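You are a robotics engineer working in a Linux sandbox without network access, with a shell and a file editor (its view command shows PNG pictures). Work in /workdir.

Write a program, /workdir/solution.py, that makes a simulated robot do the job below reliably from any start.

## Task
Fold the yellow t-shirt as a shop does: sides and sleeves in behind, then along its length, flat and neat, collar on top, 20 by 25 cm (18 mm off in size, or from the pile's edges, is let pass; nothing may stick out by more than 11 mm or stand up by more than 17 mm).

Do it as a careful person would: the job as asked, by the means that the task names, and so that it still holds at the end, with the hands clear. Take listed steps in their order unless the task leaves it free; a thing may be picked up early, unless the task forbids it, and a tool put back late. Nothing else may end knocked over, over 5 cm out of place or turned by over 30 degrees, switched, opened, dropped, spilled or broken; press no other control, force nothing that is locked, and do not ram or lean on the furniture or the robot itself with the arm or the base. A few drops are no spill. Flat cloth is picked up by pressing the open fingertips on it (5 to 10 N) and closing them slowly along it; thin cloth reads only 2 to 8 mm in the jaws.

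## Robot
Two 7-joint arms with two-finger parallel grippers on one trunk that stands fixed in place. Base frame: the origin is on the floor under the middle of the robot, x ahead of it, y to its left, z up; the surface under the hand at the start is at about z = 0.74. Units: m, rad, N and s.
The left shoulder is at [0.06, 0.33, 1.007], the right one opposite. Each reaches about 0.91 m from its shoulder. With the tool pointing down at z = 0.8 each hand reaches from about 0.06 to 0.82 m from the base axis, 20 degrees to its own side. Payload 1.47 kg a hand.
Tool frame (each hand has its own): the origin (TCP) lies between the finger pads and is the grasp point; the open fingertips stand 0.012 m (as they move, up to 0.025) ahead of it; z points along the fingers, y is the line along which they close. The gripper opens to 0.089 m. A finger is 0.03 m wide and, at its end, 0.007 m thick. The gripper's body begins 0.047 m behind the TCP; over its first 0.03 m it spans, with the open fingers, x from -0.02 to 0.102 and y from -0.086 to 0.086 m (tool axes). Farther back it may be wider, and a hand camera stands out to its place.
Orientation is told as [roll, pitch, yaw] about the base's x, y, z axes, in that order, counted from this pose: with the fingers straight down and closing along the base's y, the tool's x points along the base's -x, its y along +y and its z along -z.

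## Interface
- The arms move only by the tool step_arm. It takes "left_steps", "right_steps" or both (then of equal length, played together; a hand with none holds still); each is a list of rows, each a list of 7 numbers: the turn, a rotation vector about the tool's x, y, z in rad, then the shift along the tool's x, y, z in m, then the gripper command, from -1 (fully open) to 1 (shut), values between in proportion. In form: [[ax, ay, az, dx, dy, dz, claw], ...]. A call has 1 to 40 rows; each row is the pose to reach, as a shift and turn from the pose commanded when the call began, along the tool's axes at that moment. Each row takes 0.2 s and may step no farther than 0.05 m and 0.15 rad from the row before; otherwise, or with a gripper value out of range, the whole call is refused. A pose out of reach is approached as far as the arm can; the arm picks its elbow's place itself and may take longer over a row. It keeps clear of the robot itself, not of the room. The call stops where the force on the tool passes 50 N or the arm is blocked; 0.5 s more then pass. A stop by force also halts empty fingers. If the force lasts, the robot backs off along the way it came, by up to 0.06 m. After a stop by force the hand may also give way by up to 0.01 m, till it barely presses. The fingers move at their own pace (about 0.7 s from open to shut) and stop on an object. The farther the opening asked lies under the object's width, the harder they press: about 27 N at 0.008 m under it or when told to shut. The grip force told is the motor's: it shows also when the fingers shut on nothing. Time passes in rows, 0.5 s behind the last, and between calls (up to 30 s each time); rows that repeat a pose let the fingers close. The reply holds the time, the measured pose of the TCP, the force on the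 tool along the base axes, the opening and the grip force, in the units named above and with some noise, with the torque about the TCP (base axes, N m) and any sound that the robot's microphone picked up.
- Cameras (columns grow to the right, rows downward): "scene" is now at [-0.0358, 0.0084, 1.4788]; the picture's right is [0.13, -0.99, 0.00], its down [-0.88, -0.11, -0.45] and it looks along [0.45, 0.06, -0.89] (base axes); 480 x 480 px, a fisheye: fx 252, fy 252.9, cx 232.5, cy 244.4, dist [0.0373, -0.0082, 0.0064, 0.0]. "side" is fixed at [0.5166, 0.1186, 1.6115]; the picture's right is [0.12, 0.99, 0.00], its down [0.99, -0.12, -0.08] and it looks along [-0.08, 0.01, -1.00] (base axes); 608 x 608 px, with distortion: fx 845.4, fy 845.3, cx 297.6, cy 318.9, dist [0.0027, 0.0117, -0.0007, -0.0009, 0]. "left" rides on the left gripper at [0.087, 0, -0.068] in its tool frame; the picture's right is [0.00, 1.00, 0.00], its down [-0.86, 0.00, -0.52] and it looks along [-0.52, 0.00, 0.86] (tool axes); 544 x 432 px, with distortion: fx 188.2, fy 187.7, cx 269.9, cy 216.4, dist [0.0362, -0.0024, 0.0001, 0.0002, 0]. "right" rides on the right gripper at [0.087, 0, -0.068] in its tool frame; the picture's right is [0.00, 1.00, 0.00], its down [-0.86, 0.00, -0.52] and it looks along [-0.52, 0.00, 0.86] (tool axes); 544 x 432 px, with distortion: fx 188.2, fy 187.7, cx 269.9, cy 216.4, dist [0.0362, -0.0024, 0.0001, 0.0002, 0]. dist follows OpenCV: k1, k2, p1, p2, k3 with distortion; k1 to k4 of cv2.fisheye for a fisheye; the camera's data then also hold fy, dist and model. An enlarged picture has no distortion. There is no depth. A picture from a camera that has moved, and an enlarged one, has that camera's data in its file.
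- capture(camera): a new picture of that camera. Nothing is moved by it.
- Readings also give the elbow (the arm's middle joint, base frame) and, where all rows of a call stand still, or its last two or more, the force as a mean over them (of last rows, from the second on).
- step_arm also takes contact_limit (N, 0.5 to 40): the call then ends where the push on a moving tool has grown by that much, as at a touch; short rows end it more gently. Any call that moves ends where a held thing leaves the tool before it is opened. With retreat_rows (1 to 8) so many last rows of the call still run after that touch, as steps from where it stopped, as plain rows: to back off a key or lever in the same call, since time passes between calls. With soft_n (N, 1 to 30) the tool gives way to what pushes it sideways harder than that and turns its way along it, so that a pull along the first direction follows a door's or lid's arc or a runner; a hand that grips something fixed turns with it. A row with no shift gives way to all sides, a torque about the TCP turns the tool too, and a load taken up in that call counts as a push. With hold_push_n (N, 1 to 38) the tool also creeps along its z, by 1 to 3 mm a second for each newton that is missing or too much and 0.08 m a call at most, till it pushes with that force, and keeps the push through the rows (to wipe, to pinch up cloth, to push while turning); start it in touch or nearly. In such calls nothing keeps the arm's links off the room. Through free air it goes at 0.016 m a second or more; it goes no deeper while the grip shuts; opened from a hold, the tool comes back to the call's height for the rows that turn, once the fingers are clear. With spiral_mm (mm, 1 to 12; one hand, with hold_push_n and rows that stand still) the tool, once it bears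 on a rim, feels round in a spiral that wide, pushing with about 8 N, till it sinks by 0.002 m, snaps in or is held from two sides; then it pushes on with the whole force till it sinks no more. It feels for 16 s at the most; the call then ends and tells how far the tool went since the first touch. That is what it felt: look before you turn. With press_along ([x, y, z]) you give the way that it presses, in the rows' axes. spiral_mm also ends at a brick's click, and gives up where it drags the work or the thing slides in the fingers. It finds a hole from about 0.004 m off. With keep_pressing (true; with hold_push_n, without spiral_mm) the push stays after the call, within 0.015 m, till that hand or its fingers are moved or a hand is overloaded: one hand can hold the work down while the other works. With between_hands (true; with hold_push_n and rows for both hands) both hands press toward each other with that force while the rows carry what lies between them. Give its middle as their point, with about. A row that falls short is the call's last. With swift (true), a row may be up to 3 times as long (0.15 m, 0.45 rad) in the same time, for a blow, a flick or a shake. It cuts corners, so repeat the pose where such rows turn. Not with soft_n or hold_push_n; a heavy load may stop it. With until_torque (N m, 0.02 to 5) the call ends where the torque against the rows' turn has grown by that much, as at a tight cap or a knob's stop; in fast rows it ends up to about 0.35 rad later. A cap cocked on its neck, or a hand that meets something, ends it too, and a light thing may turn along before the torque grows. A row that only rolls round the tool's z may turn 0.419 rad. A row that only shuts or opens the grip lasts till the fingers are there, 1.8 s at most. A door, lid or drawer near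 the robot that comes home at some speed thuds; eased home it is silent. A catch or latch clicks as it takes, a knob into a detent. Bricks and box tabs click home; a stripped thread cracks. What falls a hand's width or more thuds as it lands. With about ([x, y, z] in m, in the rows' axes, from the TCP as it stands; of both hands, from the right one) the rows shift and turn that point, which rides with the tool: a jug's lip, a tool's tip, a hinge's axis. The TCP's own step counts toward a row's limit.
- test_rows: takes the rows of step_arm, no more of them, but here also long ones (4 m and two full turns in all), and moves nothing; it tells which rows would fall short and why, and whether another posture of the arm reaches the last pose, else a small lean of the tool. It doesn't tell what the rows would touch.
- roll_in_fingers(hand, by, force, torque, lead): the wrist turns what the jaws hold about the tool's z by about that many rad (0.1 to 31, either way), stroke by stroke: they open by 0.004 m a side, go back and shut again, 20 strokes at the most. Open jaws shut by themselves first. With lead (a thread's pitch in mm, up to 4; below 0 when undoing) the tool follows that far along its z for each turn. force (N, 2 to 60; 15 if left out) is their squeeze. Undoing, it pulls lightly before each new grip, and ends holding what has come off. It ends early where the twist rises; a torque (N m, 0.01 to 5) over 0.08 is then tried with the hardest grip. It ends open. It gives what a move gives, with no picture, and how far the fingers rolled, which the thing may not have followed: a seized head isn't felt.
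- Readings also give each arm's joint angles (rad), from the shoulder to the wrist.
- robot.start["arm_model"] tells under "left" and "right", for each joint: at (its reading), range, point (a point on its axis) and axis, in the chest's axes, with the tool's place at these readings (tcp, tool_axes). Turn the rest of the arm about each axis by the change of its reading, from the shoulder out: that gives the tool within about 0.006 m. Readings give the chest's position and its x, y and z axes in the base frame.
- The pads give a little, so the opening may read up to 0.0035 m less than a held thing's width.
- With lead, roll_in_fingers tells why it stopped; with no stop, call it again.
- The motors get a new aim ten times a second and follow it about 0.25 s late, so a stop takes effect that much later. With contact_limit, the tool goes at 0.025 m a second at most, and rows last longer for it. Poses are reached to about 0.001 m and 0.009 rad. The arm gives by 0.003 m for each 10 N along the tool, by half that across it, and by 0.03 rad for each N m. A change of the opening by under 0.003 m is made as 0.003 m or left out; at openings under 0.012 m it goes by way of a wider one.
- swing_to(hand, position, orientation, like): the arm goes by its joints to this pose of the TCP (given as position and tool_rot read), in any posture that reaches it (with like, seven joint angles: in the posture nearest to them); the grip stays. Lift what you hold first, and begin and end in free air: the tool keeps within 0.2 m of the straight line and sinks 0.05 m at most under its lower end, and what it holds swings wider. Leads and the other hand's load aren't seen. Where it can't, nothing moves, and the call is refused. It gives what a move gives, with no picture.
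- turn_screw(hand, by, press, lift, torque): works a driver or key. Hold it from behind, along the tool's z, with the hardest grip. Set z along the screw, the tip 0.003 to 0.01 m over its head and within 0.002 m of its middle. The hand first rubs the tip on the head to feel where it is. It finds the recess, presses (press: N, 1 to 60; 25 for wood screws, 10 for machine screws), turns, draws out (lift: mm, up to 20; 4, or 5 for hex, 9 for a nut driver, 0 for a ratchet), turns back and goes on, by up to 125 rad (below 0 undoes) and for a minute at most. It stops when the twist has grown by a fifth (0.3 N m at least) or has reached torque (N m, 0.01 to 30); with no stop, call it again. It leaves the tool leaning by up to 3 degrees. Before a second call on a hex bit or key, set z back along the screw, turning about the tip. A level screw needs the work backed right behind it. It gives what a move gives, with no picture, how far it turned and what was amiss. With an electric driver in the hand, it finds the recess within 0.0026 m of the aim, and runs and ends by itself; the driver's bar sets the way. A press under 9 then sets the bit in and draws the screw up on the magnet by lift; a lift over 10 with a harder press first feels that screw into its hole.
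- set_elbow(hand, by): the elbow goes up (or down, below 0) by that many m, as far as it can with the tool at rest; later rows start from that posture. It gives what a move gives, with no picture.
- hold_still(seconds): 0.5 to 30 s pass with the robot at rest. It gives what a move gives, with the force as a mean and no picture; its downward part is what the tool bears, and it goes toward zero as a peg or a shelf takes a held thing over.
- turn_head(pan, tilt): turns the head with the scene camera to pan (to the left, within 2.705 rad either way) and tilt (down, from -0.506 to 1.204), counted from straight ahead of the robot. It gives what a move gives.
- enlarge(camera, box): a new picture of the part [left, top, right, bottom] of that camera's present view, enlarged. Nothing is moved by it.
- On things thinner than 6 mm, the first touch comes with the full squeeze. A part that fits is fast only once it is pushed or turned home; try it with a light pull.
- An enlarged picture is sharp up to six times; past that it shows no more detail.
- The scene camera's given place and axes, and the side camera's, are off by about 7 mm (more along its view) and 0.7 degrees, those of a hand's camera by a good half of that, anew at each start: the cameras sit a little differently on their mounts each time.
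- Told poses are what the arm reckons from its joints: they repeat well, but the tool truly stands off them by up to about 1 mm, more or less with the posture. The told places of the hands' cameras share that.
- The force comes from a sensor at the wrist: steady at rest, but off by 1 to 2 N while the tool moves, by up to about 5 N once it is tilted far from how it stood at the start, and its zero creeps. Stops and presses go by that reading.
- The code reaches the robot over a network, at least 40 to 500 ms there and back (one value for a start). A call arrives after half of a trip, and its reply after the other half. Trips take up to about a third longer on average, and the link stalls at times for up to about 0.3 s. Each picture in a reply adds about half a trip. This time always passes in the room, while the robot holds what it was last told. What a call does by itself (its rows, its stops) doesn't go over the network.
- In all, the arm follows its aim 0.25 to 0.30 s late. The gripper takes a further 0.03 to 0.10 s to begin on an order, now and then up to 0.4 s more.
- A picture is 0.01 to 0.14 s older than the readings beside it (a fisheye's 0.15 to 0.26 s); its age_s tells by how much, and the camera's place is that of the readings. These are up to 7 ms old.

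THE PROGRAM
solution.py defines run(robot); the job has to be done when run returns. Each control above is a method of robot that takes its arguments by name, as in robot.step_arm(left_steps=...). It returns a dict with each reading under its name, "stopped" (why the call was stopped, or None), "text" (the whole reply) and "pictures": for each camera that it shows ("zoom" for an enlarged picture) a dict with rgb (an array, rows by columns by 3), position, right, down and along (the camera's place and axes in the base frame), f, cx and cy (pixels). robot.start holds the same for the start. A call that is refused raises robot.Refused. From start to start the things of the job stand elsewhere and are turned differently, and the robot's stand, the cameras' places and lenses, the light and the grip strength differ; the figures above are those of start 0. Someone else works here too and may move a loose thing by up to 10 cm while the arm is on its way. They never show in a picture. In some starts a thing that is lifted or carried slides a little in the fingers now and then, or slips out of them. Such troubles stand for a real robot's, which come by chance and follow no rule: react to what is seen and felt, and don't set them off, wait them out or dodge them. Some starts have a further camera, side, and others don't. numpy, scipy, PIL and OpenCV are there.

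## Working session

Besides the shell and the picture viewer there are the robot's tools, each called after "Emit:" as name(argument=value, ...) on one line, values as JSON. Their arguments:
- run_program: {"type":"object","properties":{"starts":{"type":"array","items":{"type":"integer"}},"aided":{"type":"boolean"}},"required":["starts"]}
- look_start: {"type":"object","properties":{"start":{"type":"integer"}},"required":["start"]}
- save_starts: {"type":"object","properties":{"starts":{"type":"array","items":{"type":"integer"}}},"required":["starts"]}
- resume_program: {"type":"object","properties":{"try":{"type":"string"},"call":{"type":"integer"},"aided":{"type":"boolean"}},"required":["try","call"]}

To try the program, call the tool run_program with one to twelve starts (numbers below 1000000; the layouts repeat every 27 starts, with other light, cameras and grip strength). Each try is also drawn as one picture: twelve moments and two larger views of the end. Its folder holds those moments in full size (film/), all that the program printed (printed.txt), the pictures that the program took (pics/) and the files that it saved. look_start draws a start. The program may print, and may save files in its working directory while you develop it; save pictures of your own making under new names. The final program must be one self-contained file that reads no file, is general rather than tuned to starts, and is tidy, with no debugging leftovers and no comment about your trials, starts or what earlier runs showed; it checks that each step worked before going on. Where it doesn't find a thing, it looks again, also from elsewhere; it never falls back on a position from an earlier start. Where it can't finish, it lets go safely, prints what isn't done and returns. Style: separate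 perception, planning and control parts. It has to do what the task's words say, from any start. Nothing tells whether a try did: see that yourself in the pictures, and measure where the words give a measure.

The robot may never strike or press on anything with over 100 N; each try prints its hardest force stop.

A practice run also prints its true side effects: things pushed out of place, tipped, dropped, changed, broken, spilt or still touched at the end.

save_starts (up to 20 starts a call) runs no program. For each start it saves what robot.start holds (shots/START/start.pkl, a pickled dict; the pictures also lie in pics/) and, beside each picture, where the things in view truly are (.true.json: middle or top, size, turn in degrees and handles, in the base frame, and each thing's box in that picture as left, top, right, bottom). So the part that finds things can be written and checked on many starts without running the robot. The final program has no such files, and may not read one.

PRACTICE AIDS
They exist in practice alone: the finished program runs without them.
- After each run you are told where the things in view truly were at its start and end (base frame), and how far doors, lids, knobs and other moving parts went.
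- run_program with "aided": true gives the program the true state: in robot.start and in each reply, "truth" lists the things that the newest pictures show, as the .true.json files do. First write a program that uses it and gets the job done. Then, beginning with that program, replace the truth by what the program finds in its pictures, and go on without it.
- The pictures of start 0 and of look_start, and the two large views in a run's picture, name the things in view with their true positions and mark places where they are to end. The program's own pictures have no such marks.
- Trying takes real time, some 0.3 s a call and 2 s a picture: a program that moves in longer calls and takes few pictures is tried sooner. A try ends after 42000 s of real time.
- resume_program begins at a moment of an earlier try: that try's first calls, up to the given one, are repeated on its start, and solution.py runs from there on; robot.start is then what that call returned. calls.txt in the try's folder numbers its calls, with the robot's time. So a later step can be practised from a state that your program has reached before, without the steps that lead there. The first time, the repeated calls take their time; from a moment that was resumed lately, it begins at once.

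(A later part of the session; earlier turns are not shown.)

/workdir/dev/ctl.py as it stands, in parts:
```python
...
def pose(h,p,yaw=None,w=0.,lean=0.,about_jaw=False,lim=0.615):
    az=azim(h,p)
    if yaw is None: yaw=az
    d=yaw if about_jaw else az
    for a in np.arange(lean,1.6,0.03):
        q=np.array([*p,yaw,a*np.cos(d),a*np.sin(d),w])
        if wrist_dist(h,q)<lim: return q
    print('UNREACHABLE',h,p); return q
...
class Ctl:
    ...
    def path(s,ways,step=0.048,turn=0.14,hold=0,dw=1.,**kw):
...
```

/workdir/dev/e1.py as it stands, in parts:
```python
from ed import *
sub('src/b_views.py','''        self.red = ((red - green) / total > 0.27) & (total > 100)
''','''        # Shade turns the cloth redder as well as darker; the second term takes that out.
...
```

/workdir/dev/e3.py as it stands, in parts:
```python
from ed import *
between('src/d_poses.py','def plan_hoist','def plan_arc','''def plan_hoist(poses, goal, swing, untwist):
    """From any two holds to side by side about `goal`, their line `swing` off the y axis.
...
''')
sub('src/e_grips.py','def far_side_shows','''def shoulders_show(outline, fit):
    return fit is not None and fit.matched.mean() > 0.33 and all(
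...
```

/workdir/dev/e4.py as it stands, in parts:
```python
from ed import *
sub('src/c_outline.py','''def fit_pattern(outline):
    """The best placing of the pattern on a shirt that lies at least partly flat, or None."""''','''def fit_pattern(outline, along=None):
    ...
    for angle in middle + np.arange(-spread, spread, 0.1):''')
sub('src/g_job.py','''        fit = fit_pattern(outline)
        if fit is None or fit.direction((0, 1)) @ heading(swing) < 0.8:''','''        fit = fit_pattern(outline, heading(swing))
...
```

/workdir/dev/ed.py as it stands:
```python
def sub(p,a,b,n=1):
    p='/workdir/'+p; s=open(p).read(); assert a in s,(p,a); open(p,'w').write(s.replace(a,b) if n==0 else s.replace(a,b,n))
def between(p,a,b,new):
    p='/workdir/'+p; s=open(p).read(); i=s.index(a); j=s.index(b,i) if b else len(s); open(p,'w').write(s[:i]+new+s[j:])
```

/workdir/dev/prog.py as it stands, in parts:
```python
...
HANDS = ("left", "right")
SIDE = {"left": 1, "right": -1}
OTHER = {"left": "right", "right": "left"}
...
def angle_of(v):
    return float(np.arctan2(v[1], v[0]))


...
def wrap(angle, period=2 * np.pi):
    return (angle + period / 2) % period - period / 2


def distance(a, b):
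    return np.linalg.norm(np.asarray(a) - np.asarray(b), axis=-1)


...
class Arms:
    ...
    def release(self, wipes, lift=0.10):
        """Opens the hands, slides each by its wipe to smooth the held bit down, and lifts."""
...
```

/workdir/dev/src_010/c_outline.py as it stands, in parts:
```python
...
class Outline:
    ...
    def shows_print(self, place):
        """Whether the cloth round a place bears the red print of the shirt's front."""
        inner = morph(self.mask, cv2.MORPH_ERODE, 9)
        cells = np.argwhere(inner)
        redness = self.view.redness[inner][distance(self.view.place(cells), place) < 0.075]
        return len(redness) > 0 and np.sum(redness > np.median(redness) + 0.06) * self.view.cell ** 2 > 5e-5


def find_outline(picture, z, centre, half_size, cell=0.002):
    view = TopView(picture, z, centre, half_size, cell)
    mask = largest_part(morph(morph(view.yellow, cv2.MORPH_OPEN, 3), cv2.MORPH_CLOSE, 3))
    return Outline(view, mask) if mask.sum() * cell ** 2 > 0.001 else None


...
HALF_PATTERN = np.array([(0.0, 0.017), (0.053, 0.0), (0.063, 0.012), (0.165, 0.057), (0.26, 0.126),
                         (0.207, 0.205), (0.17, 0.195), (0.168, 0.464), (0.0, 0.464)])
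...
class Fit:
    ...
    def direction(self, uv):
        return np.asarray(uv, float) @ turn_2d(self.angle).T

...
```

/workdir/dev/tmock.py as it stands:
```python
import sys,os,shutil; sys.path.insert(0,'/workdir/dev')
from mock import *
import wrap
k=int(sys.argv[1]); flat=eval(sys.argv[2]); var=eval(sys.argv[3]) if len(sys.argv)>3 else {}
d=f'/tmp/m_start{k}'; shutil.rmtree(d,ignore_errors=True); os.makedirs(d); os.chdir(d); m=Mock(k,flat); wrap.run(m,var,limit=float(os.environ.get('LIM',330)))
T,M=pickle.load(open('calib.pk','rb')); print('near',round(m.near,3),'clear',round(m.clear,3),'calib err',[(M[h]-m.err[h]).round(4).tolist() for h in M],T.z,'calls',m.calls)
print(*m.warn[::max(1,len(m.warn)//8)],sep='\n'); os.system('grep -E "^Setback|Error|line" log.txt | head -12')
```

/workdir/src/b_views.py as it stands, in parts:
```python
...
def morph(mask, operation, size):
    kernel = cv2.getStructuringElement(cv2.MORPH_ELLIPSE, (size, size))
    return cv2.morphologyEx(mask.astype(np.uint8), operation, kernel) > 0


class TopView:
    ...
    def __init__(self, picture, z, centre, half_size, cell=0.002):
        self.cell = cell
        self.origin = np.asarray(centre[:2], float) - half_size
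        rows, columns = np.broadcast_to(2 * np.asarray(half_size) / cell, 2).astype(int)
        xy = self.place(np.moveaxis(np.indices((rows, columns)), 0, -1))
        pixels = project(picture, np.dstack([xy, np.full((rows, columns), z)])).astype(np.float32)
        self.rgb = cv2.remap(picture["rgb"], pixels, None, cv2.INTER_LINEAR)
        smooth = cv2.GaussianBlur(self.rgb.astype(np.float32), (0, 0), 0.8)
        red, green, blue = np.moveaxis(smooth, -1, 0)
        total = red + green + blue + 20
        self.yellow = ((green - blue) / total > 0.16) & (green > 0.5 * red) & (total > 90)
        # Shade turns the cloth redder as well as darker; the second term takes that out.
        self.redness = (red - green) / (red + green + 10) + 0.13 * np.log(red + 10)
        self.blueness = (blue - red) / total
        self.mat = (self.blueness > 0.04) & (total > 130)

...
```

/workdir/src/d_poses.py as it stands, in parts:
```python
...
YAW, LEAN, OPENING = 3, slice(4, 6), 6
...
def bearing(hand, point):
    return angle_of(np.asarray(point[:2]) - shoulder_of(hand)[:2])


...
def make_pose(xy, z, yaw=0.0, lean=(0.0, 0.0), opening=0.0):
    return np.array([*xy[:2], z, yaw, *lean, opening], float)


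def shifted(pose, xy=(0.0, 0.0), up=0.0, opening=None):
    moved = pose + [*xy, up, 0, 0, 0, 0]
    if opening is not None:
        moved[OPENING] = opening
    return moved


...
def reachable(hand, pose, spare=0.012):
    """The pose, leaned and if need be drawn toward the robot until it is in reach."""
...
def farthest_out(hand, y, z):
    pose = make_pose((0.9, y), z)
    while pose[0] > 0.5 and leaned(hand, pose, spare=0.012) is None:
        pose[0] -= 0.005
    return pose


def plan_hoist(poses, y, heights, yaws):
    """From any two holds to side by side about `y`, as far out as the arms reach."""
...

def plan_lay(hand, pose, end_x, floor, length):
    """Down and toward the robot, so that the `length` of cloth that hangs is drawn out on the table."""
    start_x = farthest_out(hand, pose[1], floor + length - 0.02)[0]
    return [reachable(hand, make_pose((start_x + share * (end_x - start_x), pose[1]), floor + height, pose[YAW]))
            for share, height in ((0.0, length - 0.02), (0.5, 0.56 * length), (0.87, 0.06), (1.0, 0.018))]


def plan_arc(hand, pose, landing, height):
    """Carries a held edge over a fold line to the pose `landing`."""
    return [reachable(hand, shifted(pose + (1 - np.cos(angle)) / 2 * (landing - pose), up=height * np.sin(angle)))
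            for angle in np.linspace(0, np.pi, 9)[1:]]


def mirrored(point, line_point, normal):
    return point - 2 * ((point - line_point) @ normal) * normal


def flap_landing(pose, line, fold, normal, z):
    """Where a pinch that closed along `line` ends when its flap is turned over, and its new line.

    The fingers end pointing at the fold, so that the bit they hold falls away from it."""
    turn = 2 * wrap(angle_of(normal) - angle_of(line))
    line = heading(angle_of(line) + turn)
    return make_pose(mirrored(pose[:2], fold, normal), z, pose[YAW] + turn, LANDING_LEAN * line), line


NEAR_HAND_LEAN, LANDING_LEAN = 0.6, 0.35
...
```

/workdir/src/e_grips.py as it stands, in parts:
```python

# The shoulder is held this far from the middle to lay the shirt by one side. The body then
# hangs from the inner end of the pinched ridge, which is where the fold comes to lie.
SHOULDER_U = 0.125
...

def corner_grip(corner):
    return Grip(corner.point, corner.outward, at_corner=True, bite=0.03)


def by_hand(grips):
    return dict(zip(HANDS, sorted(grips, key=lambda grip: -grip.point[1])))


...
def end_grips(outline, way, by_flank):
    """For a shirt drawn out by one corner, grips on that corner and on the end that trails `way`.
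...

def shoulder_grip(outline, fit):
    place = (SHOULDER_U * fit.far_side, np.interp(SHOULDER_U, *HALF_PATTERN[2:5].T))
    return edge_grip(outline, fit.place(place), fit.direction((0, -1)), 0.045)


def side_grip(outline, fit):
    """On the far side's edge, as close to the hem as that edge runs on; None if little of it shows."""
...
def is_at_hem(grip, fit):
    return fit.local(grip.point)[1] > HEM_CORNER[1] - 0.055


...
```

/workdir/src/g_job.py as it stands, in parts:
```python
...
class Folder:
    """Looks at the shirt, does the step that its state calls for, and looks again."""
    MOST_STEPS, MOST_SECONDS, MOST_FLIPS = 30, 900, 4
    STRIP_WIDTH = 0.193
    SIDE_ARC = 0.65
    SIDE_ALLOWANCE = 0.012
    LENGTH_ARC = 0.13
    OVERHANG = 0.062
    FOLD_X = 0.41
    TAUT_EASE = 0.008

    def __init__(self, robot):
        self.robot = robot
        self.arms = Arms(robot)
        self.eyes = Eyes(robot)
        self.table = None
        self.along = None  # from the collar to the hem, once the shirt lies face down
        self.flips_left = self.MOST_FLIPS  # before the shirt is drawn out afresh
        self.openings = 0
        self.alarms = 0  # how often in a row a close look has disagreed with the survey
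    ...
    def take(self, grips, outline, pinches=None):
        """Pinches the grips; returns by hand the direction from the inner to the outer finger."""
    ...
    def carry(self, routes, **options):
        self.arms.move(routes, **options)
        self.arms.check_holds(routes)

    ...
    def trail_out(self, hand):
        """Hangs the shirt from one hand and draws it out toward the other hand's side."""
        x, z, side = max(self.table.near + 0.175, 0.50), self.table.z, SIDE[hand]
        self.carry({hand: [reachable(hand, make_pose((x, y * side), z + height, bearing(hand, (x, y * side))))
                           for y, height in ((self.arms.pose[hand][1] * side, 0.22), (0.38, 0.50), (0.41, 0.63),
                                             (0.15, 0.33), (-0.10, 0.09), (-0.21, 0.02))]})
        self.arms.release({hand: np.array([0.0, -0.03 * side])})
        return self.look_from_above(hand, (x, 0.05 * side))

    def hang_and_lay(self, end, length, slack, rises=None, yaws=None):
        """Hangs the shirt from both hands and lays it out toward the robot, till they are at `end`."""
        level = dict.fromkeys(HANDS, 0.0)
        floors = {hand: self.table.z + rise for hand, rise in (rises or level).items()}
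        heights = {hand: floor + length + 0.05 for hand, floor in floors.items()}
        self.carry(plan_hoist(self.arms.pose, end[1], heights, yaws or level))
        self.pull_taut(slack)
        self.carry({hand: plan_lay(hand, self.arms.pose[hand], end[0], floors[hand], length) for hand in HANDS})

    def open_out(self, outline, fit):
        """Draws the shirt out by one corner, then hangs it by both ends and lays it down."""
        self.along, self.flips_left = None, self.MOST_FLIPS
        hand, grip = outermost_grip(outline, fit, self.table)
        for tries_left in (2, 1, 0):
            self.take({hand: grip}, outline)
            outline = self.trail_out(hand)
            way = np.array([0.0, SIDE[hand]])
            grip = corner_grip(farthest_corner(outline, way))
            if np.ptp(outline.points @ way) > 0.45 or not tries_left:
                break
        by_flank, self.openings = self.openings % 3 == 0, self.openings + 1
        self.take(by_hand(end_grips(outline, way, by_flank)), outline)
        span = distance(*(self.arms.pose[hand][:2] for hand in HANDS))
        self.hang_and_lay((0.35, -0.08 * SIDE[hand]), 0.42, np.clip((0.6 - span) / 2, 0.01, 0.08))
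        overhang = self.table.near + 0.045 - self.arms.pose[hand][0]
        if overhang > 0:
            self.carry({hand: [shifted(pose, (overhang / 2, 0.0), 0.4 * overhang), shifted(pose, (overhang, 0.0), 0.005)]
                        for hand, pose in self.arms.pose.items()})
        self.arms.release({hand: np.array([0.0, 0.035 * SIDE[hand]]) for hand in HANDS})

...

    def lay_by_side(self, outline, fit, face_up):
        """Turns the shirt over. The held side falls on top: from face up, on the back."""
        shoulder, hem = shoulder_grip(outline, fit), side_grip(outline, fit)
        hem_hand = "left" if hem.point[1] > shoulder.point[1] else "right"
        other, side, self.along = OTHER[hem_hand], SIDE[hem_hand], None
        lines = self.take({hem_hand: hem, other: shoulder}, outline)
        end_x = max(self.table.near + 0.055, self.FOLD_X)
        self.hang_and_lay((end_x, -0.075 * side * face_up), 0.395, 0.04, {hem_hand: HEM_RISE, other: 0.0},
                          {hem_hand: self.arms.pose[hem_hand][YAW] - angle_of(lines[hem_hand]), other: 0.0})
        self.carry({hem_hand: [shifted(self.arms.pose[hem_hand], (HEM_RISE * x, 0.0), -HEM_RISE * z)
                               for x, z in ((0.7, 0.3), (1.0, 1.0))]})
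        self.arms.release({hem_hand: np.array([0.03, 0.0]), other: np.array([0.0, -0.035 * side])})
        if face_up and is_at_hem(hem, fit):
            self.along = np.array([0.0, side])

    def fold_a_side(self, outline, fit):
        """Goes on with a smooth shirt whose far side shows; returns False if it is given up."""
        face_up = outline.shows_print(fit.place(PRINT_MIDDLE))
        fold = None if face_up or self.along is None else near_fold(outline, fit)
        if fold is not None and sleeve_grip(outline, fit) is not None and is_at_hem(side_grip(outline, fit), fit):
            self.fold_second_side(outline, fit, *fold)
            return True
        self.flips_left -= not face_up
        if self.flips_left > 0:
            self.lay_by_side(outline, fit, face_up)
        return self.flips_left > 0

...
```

```bash
cd /workdir; cat dev/ed.py; cat dev/mm.sh; cat dev/t9.py; ls; ls dev | head -80
```

```text
def sub(p,a,b,n=1):
    p='/workdir/'+p; s=open(p).read(); assert a in s,(p,a); open(p,'w').write(s.replace(a,b) if n==0 else s.replace(a,b,n))
def between(p,a,b,new):
    p='/workdir/'+p; s=open(p).read(); i=s.index(a); j=s.index(b,i) if b else len(s); open(p,'w').write(s[:i]+new+s[j:])
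#!/bin/bash
# run the mock on the given starts, two at a time
printf '%s\n' "$@" | xargs -P2 -I{} sh -c 'python /workdir/dev/tmock.py {} None "${VAR:-dict()}" | grep -v "^$" | cut -c1-170 | grep -v "^near" | head -${N:-4} | sed "s/^/{}: /"'
from view import *
rows=[]
for r in sorted(glob.glob('/workdir/runs/0[01][0-9]_start*')):
    if r[-11:-8] not in sys.argv[1:]: continue
    for f in zooms(r)[1:]:
        if 'survey' not in f: continue
        d=load(f); o=outl(d); ft=o and fit_pattern(o)
        if not far_side_shows(o,ft): continue
        t=d['truth']; c=np.array(t['own_corners'])[:,:2]; n=np.array(t['neck'][:2])
        # face from truth: which sleeve tip is the far one, and on which hand of the axis
        loc=ft.local(c[2:]); k=np.argmax(loc[:,0]*ft.far_side); up=(k==0)==(ft.far_side>0)
        v=o.view; sm=cv2.GaussianBlur(v.rgb.astype(np.float32),(0,0),0.8); R,G,B=np.moveaxis(sm,-1,0)
        inner=morph(o.mask,cv2.MORPH_ERODE,9); uv=ft.local(v.place(np.moveaxis(np.indices(inner.shape),0,-1))); near=inner&(distance(uv,PRINT_MIDDLE)<0.075)
        red=v.redness[near]; ex=red-np.median(red); lit=R[near]>0.75*np.median(R[near])
        L=np.log(sm.sum(2)+10); W=o.mask.astype(np.float32); W=morph(o.mask,cv2.MORPH_ERODE,5).astype(np.float32); g=lambda s:cv2.GaussianBlur(L*W,(0,0),s)/(cv2.GaussianBlur(W,(0,0),s)+1e-6)
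        rel=np.abs(g(1.5)-g(6)); u=uv[...,0]*ft.far_side; body=inner&(u>0.0)&(uv[...,1]>0.24)
        rows.append((int(up),f[14:-16],*[int(x.sum()*4) for x in(ex>0.06,(ex>0.06)&lit,(ex>0.04)&lit)],near_fold(o,ft) is not None,np.percentile(rel[body],[90,98]).round(3)))
for x in sorted(rows,key=lambda x:(x[0],x[3])): print(*x)
dev
pics
runs
shots
solution.py
src
start0
__pycache__
build.py
col.py
col2.py
ctl.py
dec.py
dry.py
e1.py
e2.py
e3.py
e4.py
ed.py
faces.pk
flat.py
geo.py
hang.py
hm.py
m_scene.png
m_side.png
mm.sh
mock.py
mont0.py
pat.py
prog.py
red.py
red2.py
seq.py
sheet.py
solution_batch.py
src_009
src_010
stub.py
t.png
t1.png
t1.py
t2.png
t2.py
t3.py
t4.py
t5.py
t6.py
t7.py
t8.py
t9.py
tfit.py
tmock.py
view.py
wave2
widths.py
wrap.py
```

```bash
cd /workdir/dev; cat > e5.py <<'EOF'
from ed import *
# 1. print test
sub('src/b_views.py',"        self.blueness =","        self.lightness = red\n        self.blueness =")
between('src/c_outline.py','        inner = morph(self.mask, cv2.MORPH_ERODE, 9)','\n\ndef find_outline','''        inner = morph(self.mask, cv2.MORPH_ERODE, 9)
        near = distance(self.view.place(np.argwhere(inner)), place) < 0.075
        if not near.any():
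            return False
        redness, lightness = self.view.redness[inner][near], self.view.lightness[inner][near]
        printed = (redness > np.median(redness) + 0.04) & (lightness > 0.75 * np.median(lightness))
        return printed.sum() * self.view.cell ** 2 > 1.5e-4
''')
# shoulder by purpose
between('src/e_grips.py','# The shoulder is held','\n\ndef corner_grip','''# To lay the shirt by one side, its shoulder is held this far from the middle. The body hangs
# from the inner end of the pinched ridge, which is where the fold comes to lie. Merely to turn
# the shirt over it is held farther out, so that the sleeve won't hide the print.
FOLDING_SHOULDER_U, TURNING_SHOULDER_U = 0.125, 0.139
SIDE_BITE, SLEEVE_BITE = 0.02, 0.02
HEM_RISE = 0.033  # the hem's corner is held this much farther out than the fold needs
''')
sub('src/e_grips.py','''def shoulder_grip(outline, fit):
    place = (SHOULDER_U * fit.far_side, np.interp(SHOULDER_U, *HALF_PATTERN[2:5].T))''','''def shoulder_grip(outline, fit, u=TURNING_SHOULDER_U):
    place = (u * fit.far_side, np.interp(u, *HALF_PATTERN[2:5].T))''')
between('src/g_job.py','    def lay_by_side','    def fold_a_side','''    def lay_by_side(self, outline, fit, face_up):
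        """Turns the shirt over. The held side falls on top: from face up, on the back."""
        hem = side_grip(outline, fit)
        folds = face_up and is_at_hem(hem, fit)
        u = FOLDING_SHOULDER_U if folds else TURNING_SHOULDER_U
        shoulder, rise = shoulder_grip(outline, fit, u), (HEM_RISE + FOLDING_SHOULDER_U - u) * is_at_hem(hem, fit)
        hem_hand = "left" if fit.direction((0, 1))[1] > 0 else "right"
        other, side, self.along = OTHER[hem_hand], SIDE[hem_hand], None
        lines = self.take({hem_hand: hem, other: shoulder}, outline)
        end = np.array([max(self.table.near + 0.055, self.FOLD_X), -0.075 * side * folds])
        self.hang_and_lay(end, 0.395, 0.04, rises={hem_hand: rise, other: 0.0},
                          yaws={hem_hand: self.arms.pose[hem_hand][YAW] - angle_of(lines[hem_hand]), other: 0.0})
        if rise:
            self.carry({hem_hand: [shifted(self.arms.pose[hem_hand], (rise * x, 0.0), -rise * z)
                                   for x, z in ((0.7, 0.3), (1.0, 1.0))]})
        self.arms.release({hem_hand: np.array([0.03, 0.0]), other: np.array([0.0, -0.035 * side])})
        if folds:
            self.along = np.array([0.0, side])

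''')
# 2. open_out variants
between('src/d_poses.py','def plan_lay','\n\ndef plan_arc','''def plan_lay(hand, pose, end_x, floor, length, drift):
    """Down and toward the robot, so that the `length` of cloth that hangs is drawn out on the table.

    Toward the end the hand also goes sideways, by `drift`."""
    start_x = farthest_out(hand, pose[1], floor + length - 0.02)[0]
    return [reachable(hand, make_pose((start_x + share * (end_x - start_x), pose[1] + aside * drift),
                                      floor + height, pose[YAW]))
            for share, aside, height in ((0.0, 0.0, length - 0.02), (0.5, 0.0, 0.56 * length),
                                         (0.87, 0.3, 0.06), (1.0, 1.0, 0.018))]
''')
sub('src/g_job.py','def hang_and_lay(self, end, length, slack, rises=None, yaws=None):','def hang_and_lay(self, end, length, slack, drift=0.0, rises=None, yaws=None):')
sub('src/g_job.py','plan_hoist(self.arms.pose, end[1], heights','plan_hoist(self.arms.pose, end[1] - drift, heights')
sub('src/g_job.py','end[0], floors[hand], length) for hand in HANDS})','end[0], floors[hand], length, drift)\n                    for hand in HANDS})')
between('src/g_job.py','        by_flank, self.openings =','        self.arms.release({hand: np.array([0.0, 0.035','''        by_flank, self.openings = self.FLANKS[self.openings % 3], self.openings + 1
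        self.take(by_hand(end_grips(outline, way, by_flank)), outline)
        span = distance(*(self.arms.pose[hand][:2] for hand in HANDS))
        end = np.array([max(self.table.near + 0.06, 0.35), -0.08 * SIDE[hand]])
        self.hang_and_lay(end, 0.42, np.clip((0.6 - span) / 2, 0.01, 0.08), drift=-self.DRIFT * SIDE[hand])
''')
between('src/g_job.py','        self.carry({hand: [reachable(hand, make_pose((x, y * side)','        self.arms.release({hand: np.array([0.0, -0.03','''        self.carry({hand: [reachable(hand, make_pose((x, y * side), z + height, bearing(hand, (x, y * side)) + twist))
                           for y, height, twist in ((self.arms.pose[hand][1] * side, 0.22, 0.0), (0.38, 0.50, self.TWIST),
                                                    (0.41, 0.63, self.TWIST), (0.15, 0.33, self.TWIST),
                                                    (-0.10, 0.09, self.TWIST / 2), (-0.21, 0.02, 0.0))]})
''')
sub('src/g_job.py','    TAUT_EASE = 0.008\n','    TAUT_EASE = 0.008\n    FLANKS, DRIFT, TWIST = (True, False, False), 0.16, 0.0\n')
sub('src/g_job.py','    LENGTH_ARC = 0.13','    LENGTH_ARC = 0.09')
sub('src/d_poses.py','''    return make_pose(mirrored(pose[:2], fold, normal), z, pose[YAW] + turn, LANDING_LEAN * line), line''','''    return make_pose(mirrored(pose[:2], fold, normal), z + 0.01 * LANDING_LEAN, pose[YAW] + turn, LANDING_LEAN * line), line''')
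EOF
python e5.py && python build.py && cat tmock.py | head -30; time VAR="dict(TWIST=-0.8,DRIFT=0.,FLANKS=(False,True,False),LANDING_LEAN=0.8)" ./mm.sh 1 2 12 17; ./mm.sh 3 10
```

```text
import sys,os,shutil; sys.path.insert(0,'/workdir/dev')
from mock import *
import wrap
k=int(sys.argv[1]); flat=eval(sys.argv[2]); var=eval(sys.argv[3]) if len(sys.argv)>3 else {}
d=f'/tmp/m_start{k}'; shutil.rmtree(d,ignore_errors=True); os.makedirs(d); os.chdir(d); m=Mock(k,flat); wrap.run(m,var,limit=float(os.environ.get('LIM',330)))
T,M=pickle.load(open('calib.pk','rb')); print('near',round(m.near,3),'clear',round(m.clear,3),'calib err',[(M[h]-m.err[h]).round(4).tolist() for h in M],T.z,'calls',m.calls)
print(*m.warn[::max(1,len(m.warn)//8)],sep='\n'); os.system('grep -E "^Setback|Error|line" log.txt | head -12')
1: open_out@41 first@90 flip@120 first@149 second_side@177 length@209 end 252.0 folded to 0.194 by 0.231 m, stick-out 0.007
1: 190 left err 0.000 jump 0.10 q [ 0.5  0.4 -0.1  2.2 -0.   0.1 -1.2] at [0.61 0.11 0.8 ]
1: 191 left err 0.000 jump 0.18 q [ 1.1  0.5 -0.7  2.5 -0.1 -0.3 -1. ] at [0.57 0.11 0.79]
1: 192 left err 0.000 jump 0.05 q [ 1.3  0.6 -0.7  2.5  0.1 -0.6 -1. ] at [0.55 0.11 0.77]
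2: open_out@42 flip@91 first@120 flip@149 first@178 second_side@210 length@239 end 282.2 folded to 0.186 by 0.253 m, stick-out 0.012
2: 220 left err 0.000 jump 0.11 q [ 0.8  0.5 -0.3  2.1  1.1  0.1 -2.1] at [0.62 0.1  0.8 ]
2: 221 left err 0.000 jump 0.12 q [ 0.1  0.5  0.6  2.3  0.9 -0.6 -2.2] at [0.58 0.11 0.79]
2: 223 left err 0.000 jump 0.03 q [ 0.2  0.7  0.6  2.4  0.8 -0.9 -2.1] at [0.56 0.11 0.76]
17: Setback: an arm fell short of its pose
17: open_out@42 flip@93 first@122 flip@151 first@183 second_side@212 let_go@231 length@239 end 284.4 folded to 0.190 by 0.231 m, stick-out 0.010
17: 153 left err 0.000 jump 0.23 q [ 2.9 -1.2 -2.1  1.  -0.6  1.2 -1. ] at [0.73 0.1  0.82]
17: 222 right err 0.000 jump 0.26 q [-1.1  0.3  1.   2.6 -1.1 -0.3 -1.1] at [ 0.52 -0.19  0.84]
12: open_out@42 flip@91 first@119 flip@148 first@178 flip@207 first@236 open_out@268 flip@316 LIMIT end 331.0
12: 238 left err 0.000 jump 0.14 q [-2.8 -1.   2.6  1.   1.1  1.2 -1.6] at [0.79 0.17 0.83]
10: open_out@41 first@113 second_side@145 length@168 end 214.0 folded to 0.192 by 0.235 m, stick-out 0.007
10: 157 left err 0.000 jump 0.11 q [-0.3  0.1  0.6  2.7  0.8  0.1 -2.7] at [0.46 0.2  0.77]
10: 158 left err 0.000 jump 0.05 q [-0.3  0.   0.7  2.7  0.9  0.1 -2.8] at [0.44 0.21 0.77]
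10: 172 arms gap 0.017 [array([0.58, 0.32, 0.85]), array([0.41, 0.28, 0.85])]
3: open_out@42 flip@89 first@118 flip@147 first@177 second_side@205 length@232 end 275.0 folded to 0.202 by 0.242 m, stick-out 0.014
3: 219 right err 0.000 jump 0.02 q [ 0.8  0.4 -0.3  2.3 -0.   0.1 -1.2] at [ 0.56 -0.1   0.76]
3: 243 right err 0.000 jump 0.29 q [-0.1  0.1  0.7  2.4  0.   0.1  0.6] at [ 0.47 -0.01  0.84]
3: 244 arms gap 0.017 [array([ 0.62, -0.1 ,  0.84]), array([ 0.47, -0.08,  0.84])]
real	0m31.994s
user	0m59.934s
sys	0m1.215s
```

```bash
cd /workdir; cat > solution.py <<'EOF'
import sys,os
sys.path.insert(0,'/workdir/dev')
import wrap
def run(robot):
    k=int(os.getcwd().split('start')[-1])
    v=dict(HEM_RISE=(0.03,0.042)[k//2%2],LENGTH_ARC=(0.06,0.09,0.12)[k%3],LANDING_LEAN=(0.35,0.55)[k//4%2])
    if k%2: v.update(TWIST=-0.8,DRIFT=0.,FLANKS=(False,False,True))
    if k%5<2: v.update(SIDE_BITE=0.014,SLEEVE_BITE=0.014)
    wrap.run(robot,v,limit=290)
EOF
cp -r src dev/src_011
```

```text
(no output)
```

Emit:
run_program(starts=[51,52,53,54,55,56,57,58,59,60,61,120], aided=true)

```text
start 51: the program ran to its end; ended at 292 s after 163 calls; force stops 0; side effects: none; picture: runs/013_start51/film.png
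truly, at the start (base frame, m): yellow t-shirt middle [0.548, 0.163, 0.766], its own corners (two of the hem, then the upper outer ends) [[0.49, 0.149, 0.746], [0.524, 0.191, 0.742], [0.553, 0.129, 0.741], [0.57, 0.308, 0.747]], the middle of its top edge [0.594, 0.195, 0.742], 20% lying open
truly, at the end (base frame, m): yellow t-shirt middle [0.515, -0.063, 0.753], its own corners (two of the hem, then the upper outer ends) [[0.419, -0.134, 0.748], [0.625, -0.283, 0.754], [0.561, -0.233, 0.745], [0.502, 0.218, 0.757]], the middle of its top edge [0.418, -0.039, 0.743], 42% lying open
open_out@41 flip@91 first@123 flip@153 flip@183 open_out@212 open_out@265 LIMIT end 291.8

start 52: the program ran to its end; ended at 290 s after 171 calls; force stops 0; side effects: none; picture: runs/013_start52/film.png
truly, at the start (base frame, m): yellow t-shirt middle [0.531, -0.013, 0.766], its own corners (two of the hem, then the upper outer ends) [[0.472, -0.019, 0.746], [0.511, 0.018, 0.742], [0.531, -0.048, 0.741], [0.573, 0.127, 0.747]], the middle of its top edge [0.581, 0.012, 0.742], 20% lying open
truly, at the end (base frame, m): yellow t-shirt middle [0.511, -0.055, 0.758], its own corners (two of the hem, then the upper outer ends) [[0.407, -0.133, 0.742], [0.592, -0.098, 0.742], [0.498, 0.213, 0.754], [0.5, -0.278, 0.741]], the middle of its top edge [0.441, -0.029, 0.743], 35% lying open
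open_out@36 flip@85 first@115 flip@145 first@176 flip@206 first@234 open_out@263 LIMIT end 290.2

start 53: the program ran to its end; ended at 293 s after 152 calls; force stops 0; side effects: none; picture: runs/013_start53/film.png
truly, at the start (base frame, m): yellow t-shirt middle [0.521, 0.274, 0.766], its own corners (two of the hem, then the upper outer ends) [[0.461, 0.275, 0.746], [0.504, 0.307, 0.742], [0.517, 0.239, 0.741], [0.579, 0.408, 0.747]], the middle of its top edge [0.573, 0.293, 0.742], 20% lying open
truly, at the end (base frame, m): yellow t-shirt middle [0.482, 0.084, 0.745], its own corners (two of the hem, then the upper outer ends) [[0.38, -0.207, 0.761], [0.542, 0.024, 0.745], [0.354, 0.352, 0.741], [0.716, -0.03, 0.747]], the middle of its top edge [0.608, 0.234, 0.742], 72% lying open
open_out@42 flip@98 first@131 flip@171 flip@204 open_out@237 LIMIT end 291.9

start 54: the program ran to its end; ended at 220 s after 127 calls; force stops 0; side effects: none; picture: runs/013_start54/film.png
truly, at the start (base frame, m): yellow t-shirt middle [0.606, 0.206, 0.766], its own corners (two of the hem, then the upper outer ends) [[0.546, 0.207, 0.746], [0.589, 0.239, 0.742], [0.602, 0.171, 0.741], [0.664, 0.34, 0.747]], the middle of its top edge [0.658, 0.225, 0.742], 20% lying open
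truly, at the end (base frame, m): yellow t-shirt middle [0.499, 0.036, 0.755], its own corners (two of the hem, then the upper outer ends) [[0.446, 0.136, 0.747], [0.525, 0.124, 0.749], [0.467, 0.024, 0.745], [0.553, 0.069, 0.755]], the middle of its top edge [0.507, 0.151, 0.742], 26% lying open
open_out@37 flip@86 first@117 second_side@147 length@175 end 219.6 folded to 0.201 by 0.242 m, stick-out 0.007

start 55: the program ran to its end; ended at 292 s after 153 calls; force stops 0; side effects: none; picture: runs/013_start55/film.png
truly, at the start (base frame, m): yellow t-shirt middle [0.552, 0.119, 0.766], its own corners (two of the hem, then the upper outer ends) [[0.5, 0.088, 0.746], [0.52, 0.138, 0.742], [0.566, 0.087, 0.741], [0.53, 0.263, 0.747]], the middle of its top edge [0.586, 0.162, 0.742], 20% lying open
truly, at the end (base frame, m): yellow t-shirt middle [0.514, 0.057, 0.757], its own corners (two of the hem, then the upper outer ends) [[0.444, 0.167, 0.747], [0.553, 0.139, 0.749], [0.495, 0.015, 0.748], [0.568, 0.094, 0.767]], the middle of its top edge [0.526, 0.18, 0.76], 26% lying open
open_out@42 flip@97 flip@134 flip@167 first@201 second_side@232 length@263 LIMIT end 291.7

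start 56: the program ran to its end; ended at 294 s after 149 calls; force stops 0; side effects: school tee is still touched; picture: runs/013_start56/film.png
truly, at the start (base frame, m): yellow t-shirt middle [0.584, -0.057, 0.766], its own corners (two of the hem, then the upper outer ends) [[0.525, -0.065, 0.746], [0.562, -0.027, 0.742], [0.585, -0.092, 0.741], [0.619, 0.085, 0.747]], the middle of its top edge [0.632, -0.03, 0.742], 20% lying open
truly, at the end (base frame, m): yellow t-shirt middle [0.853, -0.102, 1.044], its own corners (two of the hem, then the upper outer ends) [[0.845, 0.134, 1.198], [0.824, 0.132, 0.931], [0.809, -0.209, 0.813], [0.908, -0.234, 1.093]], the middle of its top edge [0.846, -0.29, 1.075], 19% lying open
open_out@46 flip@106 first@141 flip@174 first@209 flip@244 first@279 LIMIT end 293.2

start 57: the program ran to its end; ended at 295 s after 165 calls; force stops 0; side effects: school tee is still touched; picture: runs/013_start57/film.png
truly, at the start (base frame, m): yellow t-shirt middle [0.654, 0.162, 0.766], its own corners (two of the hem, then the upper outer ends) [[0.612, 0.121, 0.746], [0.619, 0.174, 0.742], [0.676, 0.135, 0.741], [0.6, 0.298, 0.747]], the middle of its top edge [0.678, 0.213, 0.742], 20% lying open
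truly, at the end (base frame, m): yellow t-shirt middle [0.535, -0.156, 0.765], its own corners (two of the hem, then the upper outer ends) [[0.605, -0.348, 0.742], [0.512, -0.251, 0.778], [0.541, 0.097, 0.83], [0.523, -0.3, 0.743]], the middle of its top edge [0.546, -0.103, 0.742], 32% lying open
open_out@41 flip@92 first@125 flip@157 first@188 flip@217 first@246 open_out@277 LIMIT end 294.1

start 58: the program ran to its end; ended at 233 s after 127 calls; force stops 0; side effects: none; picture: runs/013_start58/film.png
truly, at the start (base frame, m): yellow t-shirt middle [0.483, 0.094, 0.766], its own corners (two of the hem, then the upper outer ends) [[0.425, 0.079, 0.746], [0.457, 0.122, 0.742], [0.488, 0.06, 0.741], [0.501, 0.239, 0.747]], the middle of its top edge [0.528, 0.127, 0.742], 21% lying open
truly, at the end (base frame, m): yellow t-shirt middle [0.512, 0.039, 0.754], its own corners (two of the hem, then the upper outer ends) [[0.469, 0.132, 0.75], [0.527, 0.122, 0.748], [0.489, 0.059, 0.745], [0.545, 0.08, 0.757]], the middle of its top edge [0.509, 0.153, 0.742], 27% lying open
open_out@41 flip@98 first@129 second_side@160 length@191 end 233.2 folded to 0.213 by 0.248 m, stick-out 0.002

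start 59: the program ran to its end; ended at 292 s after 149 calls; force stops 0; side effects: school tee is still touched; picture: runs/013_start59/film.png
truly, at the start (base frame, m): yellow t-shirt middle [0.55, -0.12, 0.766], its own corners (two of the hem, then the upper outer ends) [[0.498, -0.149, 0.746], [0.52, -0.1, 0.742], [0.564, -0.153, 0.741], [0.535, 0.025, 0.747]], the middle of its top edge [0.587, -0.078, 0.742], 21% lying open
truly, at the end (base frame, m): yellow t-shirt middle [0.54, -0.04, 0.746], its own corners (two of the hem, then the upper outer ends) [[0.688, 0.193, 0.741], [0.451, 0.221, 0.751], [0.514, -0.158, 0.745], [0.748, -0.171, 0.741]], the middle of its top edge [0.494, -0.24, 0.742], 76% lying open
open_out@45 first@104 first@139 first@173 first@209 flip@245 first@282 LIMIT end 290.7

start 60: the program ran to its end; ended at 293 s after 168 calls; force stops 0; side effects: none; picture: runs/013_start60/film.png
truly, at the start (base frame, m): yellow t-shirt middle [0.49, 0.057, 0.766], its own corners (two of the hem, then the upper outer ends) [[0.435, 0.033, 0.746], [0.461, 0.081, 0.742], [0.5, 0.024, 0.741], [0.486, 0.203, 0.747]], the middle of its top edge [0.529, 0.096, 0.742], 20% lying open
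truly, at the end (base frame, m): yellow t-shirt middle [0.519, -0.062, 0.758], its own corners (two of the hem, then the upper outer ends) [[0.547, -0.227, 0.742], [0.58, -0.146, 0.756], [0.495, 0.204, 0.759], [0.528, -0.285, 0.741]], the middle of its top edge [0.435, -0.047, 0.742], 36% lying open
open_out@38 flip@89 first@120 flip@150 first@179 flip@208 first@240 open_out@270 LIMIT end 292.2

start 61: the program ran to its end; ended at 290 s after 177 calls; force stops 0; side effects: school tee is still touched; picture: runs/013_start61/film.png
truly, at the start (base frame, m): yellow t-shirt middle [0.578, 0.218, 0.766], its own corners (two of the hem, then the upper outer ends) [[0.526, 0.188, 0.746], [0.546, 0.238, 0.742], [0.592, 0.186, 0.741], [0.557, 0.362, 0.747]], the middle of its top edge [0.612, 0.261, 0.742], 20% lying open
truly, at the end (base frame, m): yellow t-shirt middle [0.855, -0.078, 1.043], its own corners (two of the hem, then the upper outer ends) [[0.869, -0.289, 1.211], [0.898, -0.181, 1.005], [0.834, 0.135, 1.208], [0.88, -0.184, 0.822]], the middle of its top edge [0.877, 0.066, 0.948], 22% lying open
open_out@35 flip@82 first@111 flip@138 first@167 flip@194 first@224 open_out@256 LIMIT end 290.2

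start 120: the program ran to its end; ended at 279 s after 159 calls; force stops 0; side effects: none; picture: runs/013_start120/film.png
truly, at the start (base frame, m): yellow t-shirt middle [0.655, 0.139, 0.766], its own corners (two of the hem, then the upper outer ends) [[0.613, 0.095, 0.746], [0.619, 0.149, 0.742], [0.677, 0.112, 0.741], [0.594, 0.272, 0.747]], the middle of its top edge [0.676, 0.19, 0.742], 20% lying open
truly, at the end (base frame, m): yellow t-shirt middle [0.589, 0.091, 0.755], its own corners (two of the hem, then the upper outer ends) [[0.517, 0.2, 0.749], [0.67, 0.19, 0.745], [0.582, 0.074, 0.745], [0.632, 0.115, 0.772]], the middle of its top edge [0.571, 0.206, 0.747], 29% lying open
open_out@40 flip@93 flip@121 flip@151 first@181 second_side@211 length@237 end 278.6 folded to 0.226 by 0.239 m, stick-out 0.005
```

```bash
cd /workdir/dev; cat seq.py | head -40; cat view.py; python seq.py 200 9 013 51,52,53,56
```

```text
from view import *
sz=int(sys.argv[1]); n=int(sys.argv[2]); T=[]
for k in sys.argv[4].split(','):
    row=[tile(f,sz,0.36) for f in zooms(f'/workdir/runs/{sys.argv[3]}_start{k}')[1:]]; T+=row+[row[0]*0]*(-len(row)%n)
grid(T,n)
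import sys,glob,pickle,os,re; sys.path.insert(0,'/workdir/dev')
from tfit import *
def load(f):
    d=pickle.load(open(f,'rb')); p=d['pic']; p['rgb']=cv2.imdecode(p['jpg'],1); c=os.path.dirname(f)+'/calib.pk'
    if os.path.exists(c) and d['cam'] in HANDS: d['pic']=corrected(p,pickle.load(open(c,'rb'))[1][d['cam']])
    d['pic']=dict(d['pic'],rgb=cv2.transform(d['pic']['rgb'],np.diag(gains(os.path.dirname(f),d['cam'])))); return d
import functools
@functools.lru_cache(None)
def gains(run,cam):
    fs=sorted(glob.glob(f'{run}/*_{cam}.pkl'))
    if not fs: return np.ones(3)
    p=pickle.load(open(fs[0],'rb'))['pic']; p['rgb']=cv2.imdecode(p['jpg'],1); g=colour_gains(p); return np.ones(3) if g is None else g
def outl(d,half=0.36,cell=0.002):
    o=find_outline(d['pic'],0.745,(0.6,0),(0.6,0.9),0.004)
    return o and find_outline(d['pic'],0.745,(o.points.min(0)+o.points.max(0))/2,half,cell)
def tile(f,sz,half=0.33,fit=True):
    d=load(f); t=d['truth']; label=f.split('start')[-1][:-9]; p=d['pic']
    if 'film' in f or not f.endswith('zoom.pkl'):
        k=sz/max(p['rgb'].shape); im=cv2.resize(p['rgb'][:,:,::-1],None,fx=k,fy=k,interpolation=cv2.INTER_AREA); out=np.zeros((sz,sz,3),np.uint8); out[:im.shape[0],:im.shape[1]]=im[:sz,:sz]; cv2.putText(out,label,(3,14),0,0.45,(0,255,0),1); return out
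    o=outl(d,half,min(0.002,2*half/sz))
    if o is None: return np.zeros((sz,sz,3),np.uint8)
    return draw(o,fit_pattern(o) if fit else None,sz,label,t['own_corners']+[t['neck']] if t else [])
def zooms(run,film=False):
    fs=[f for f in sorted(glob.glob(run+'/*_zoom.pkl')) if film or 'film' not in f]; n=lambda f:int(os.path.basename(f)[:3]); tag=lambda f:os.path.basename(f)[4:]
    return [f for f,g in zip(fs,fs[1:]+[None]) if not(g and n(g)==n(f)+2 and tag(g)==tag(f) and 'film' not in f)]
if __name__=='__main__':
    # view.py SIZE COLS RUN STARTS [regex] [half] [nofit]
    sz=int(sys.argv[1]); n=int(sys.argv[2]); tiles=[]; rx=sys.argv[5] if len(sys.argv)>5 else ''; half=float(sys.argv[6]) if len(sys.argv)>6 else 0.33
    for k in sys.argv[4].split(','):
        run=(sys.argv[3] if '/' in sys.argv[3] else '/workdir/runs/'+sys.argv[3])+'_start'+k
        row=[tile(f,sz,half,len(sys.argv)<8) for f in zooms(run,'film' in rx) if re.search(rx,os.path.basename(f))]; tiles+=row
    grid(tiles,n)
```

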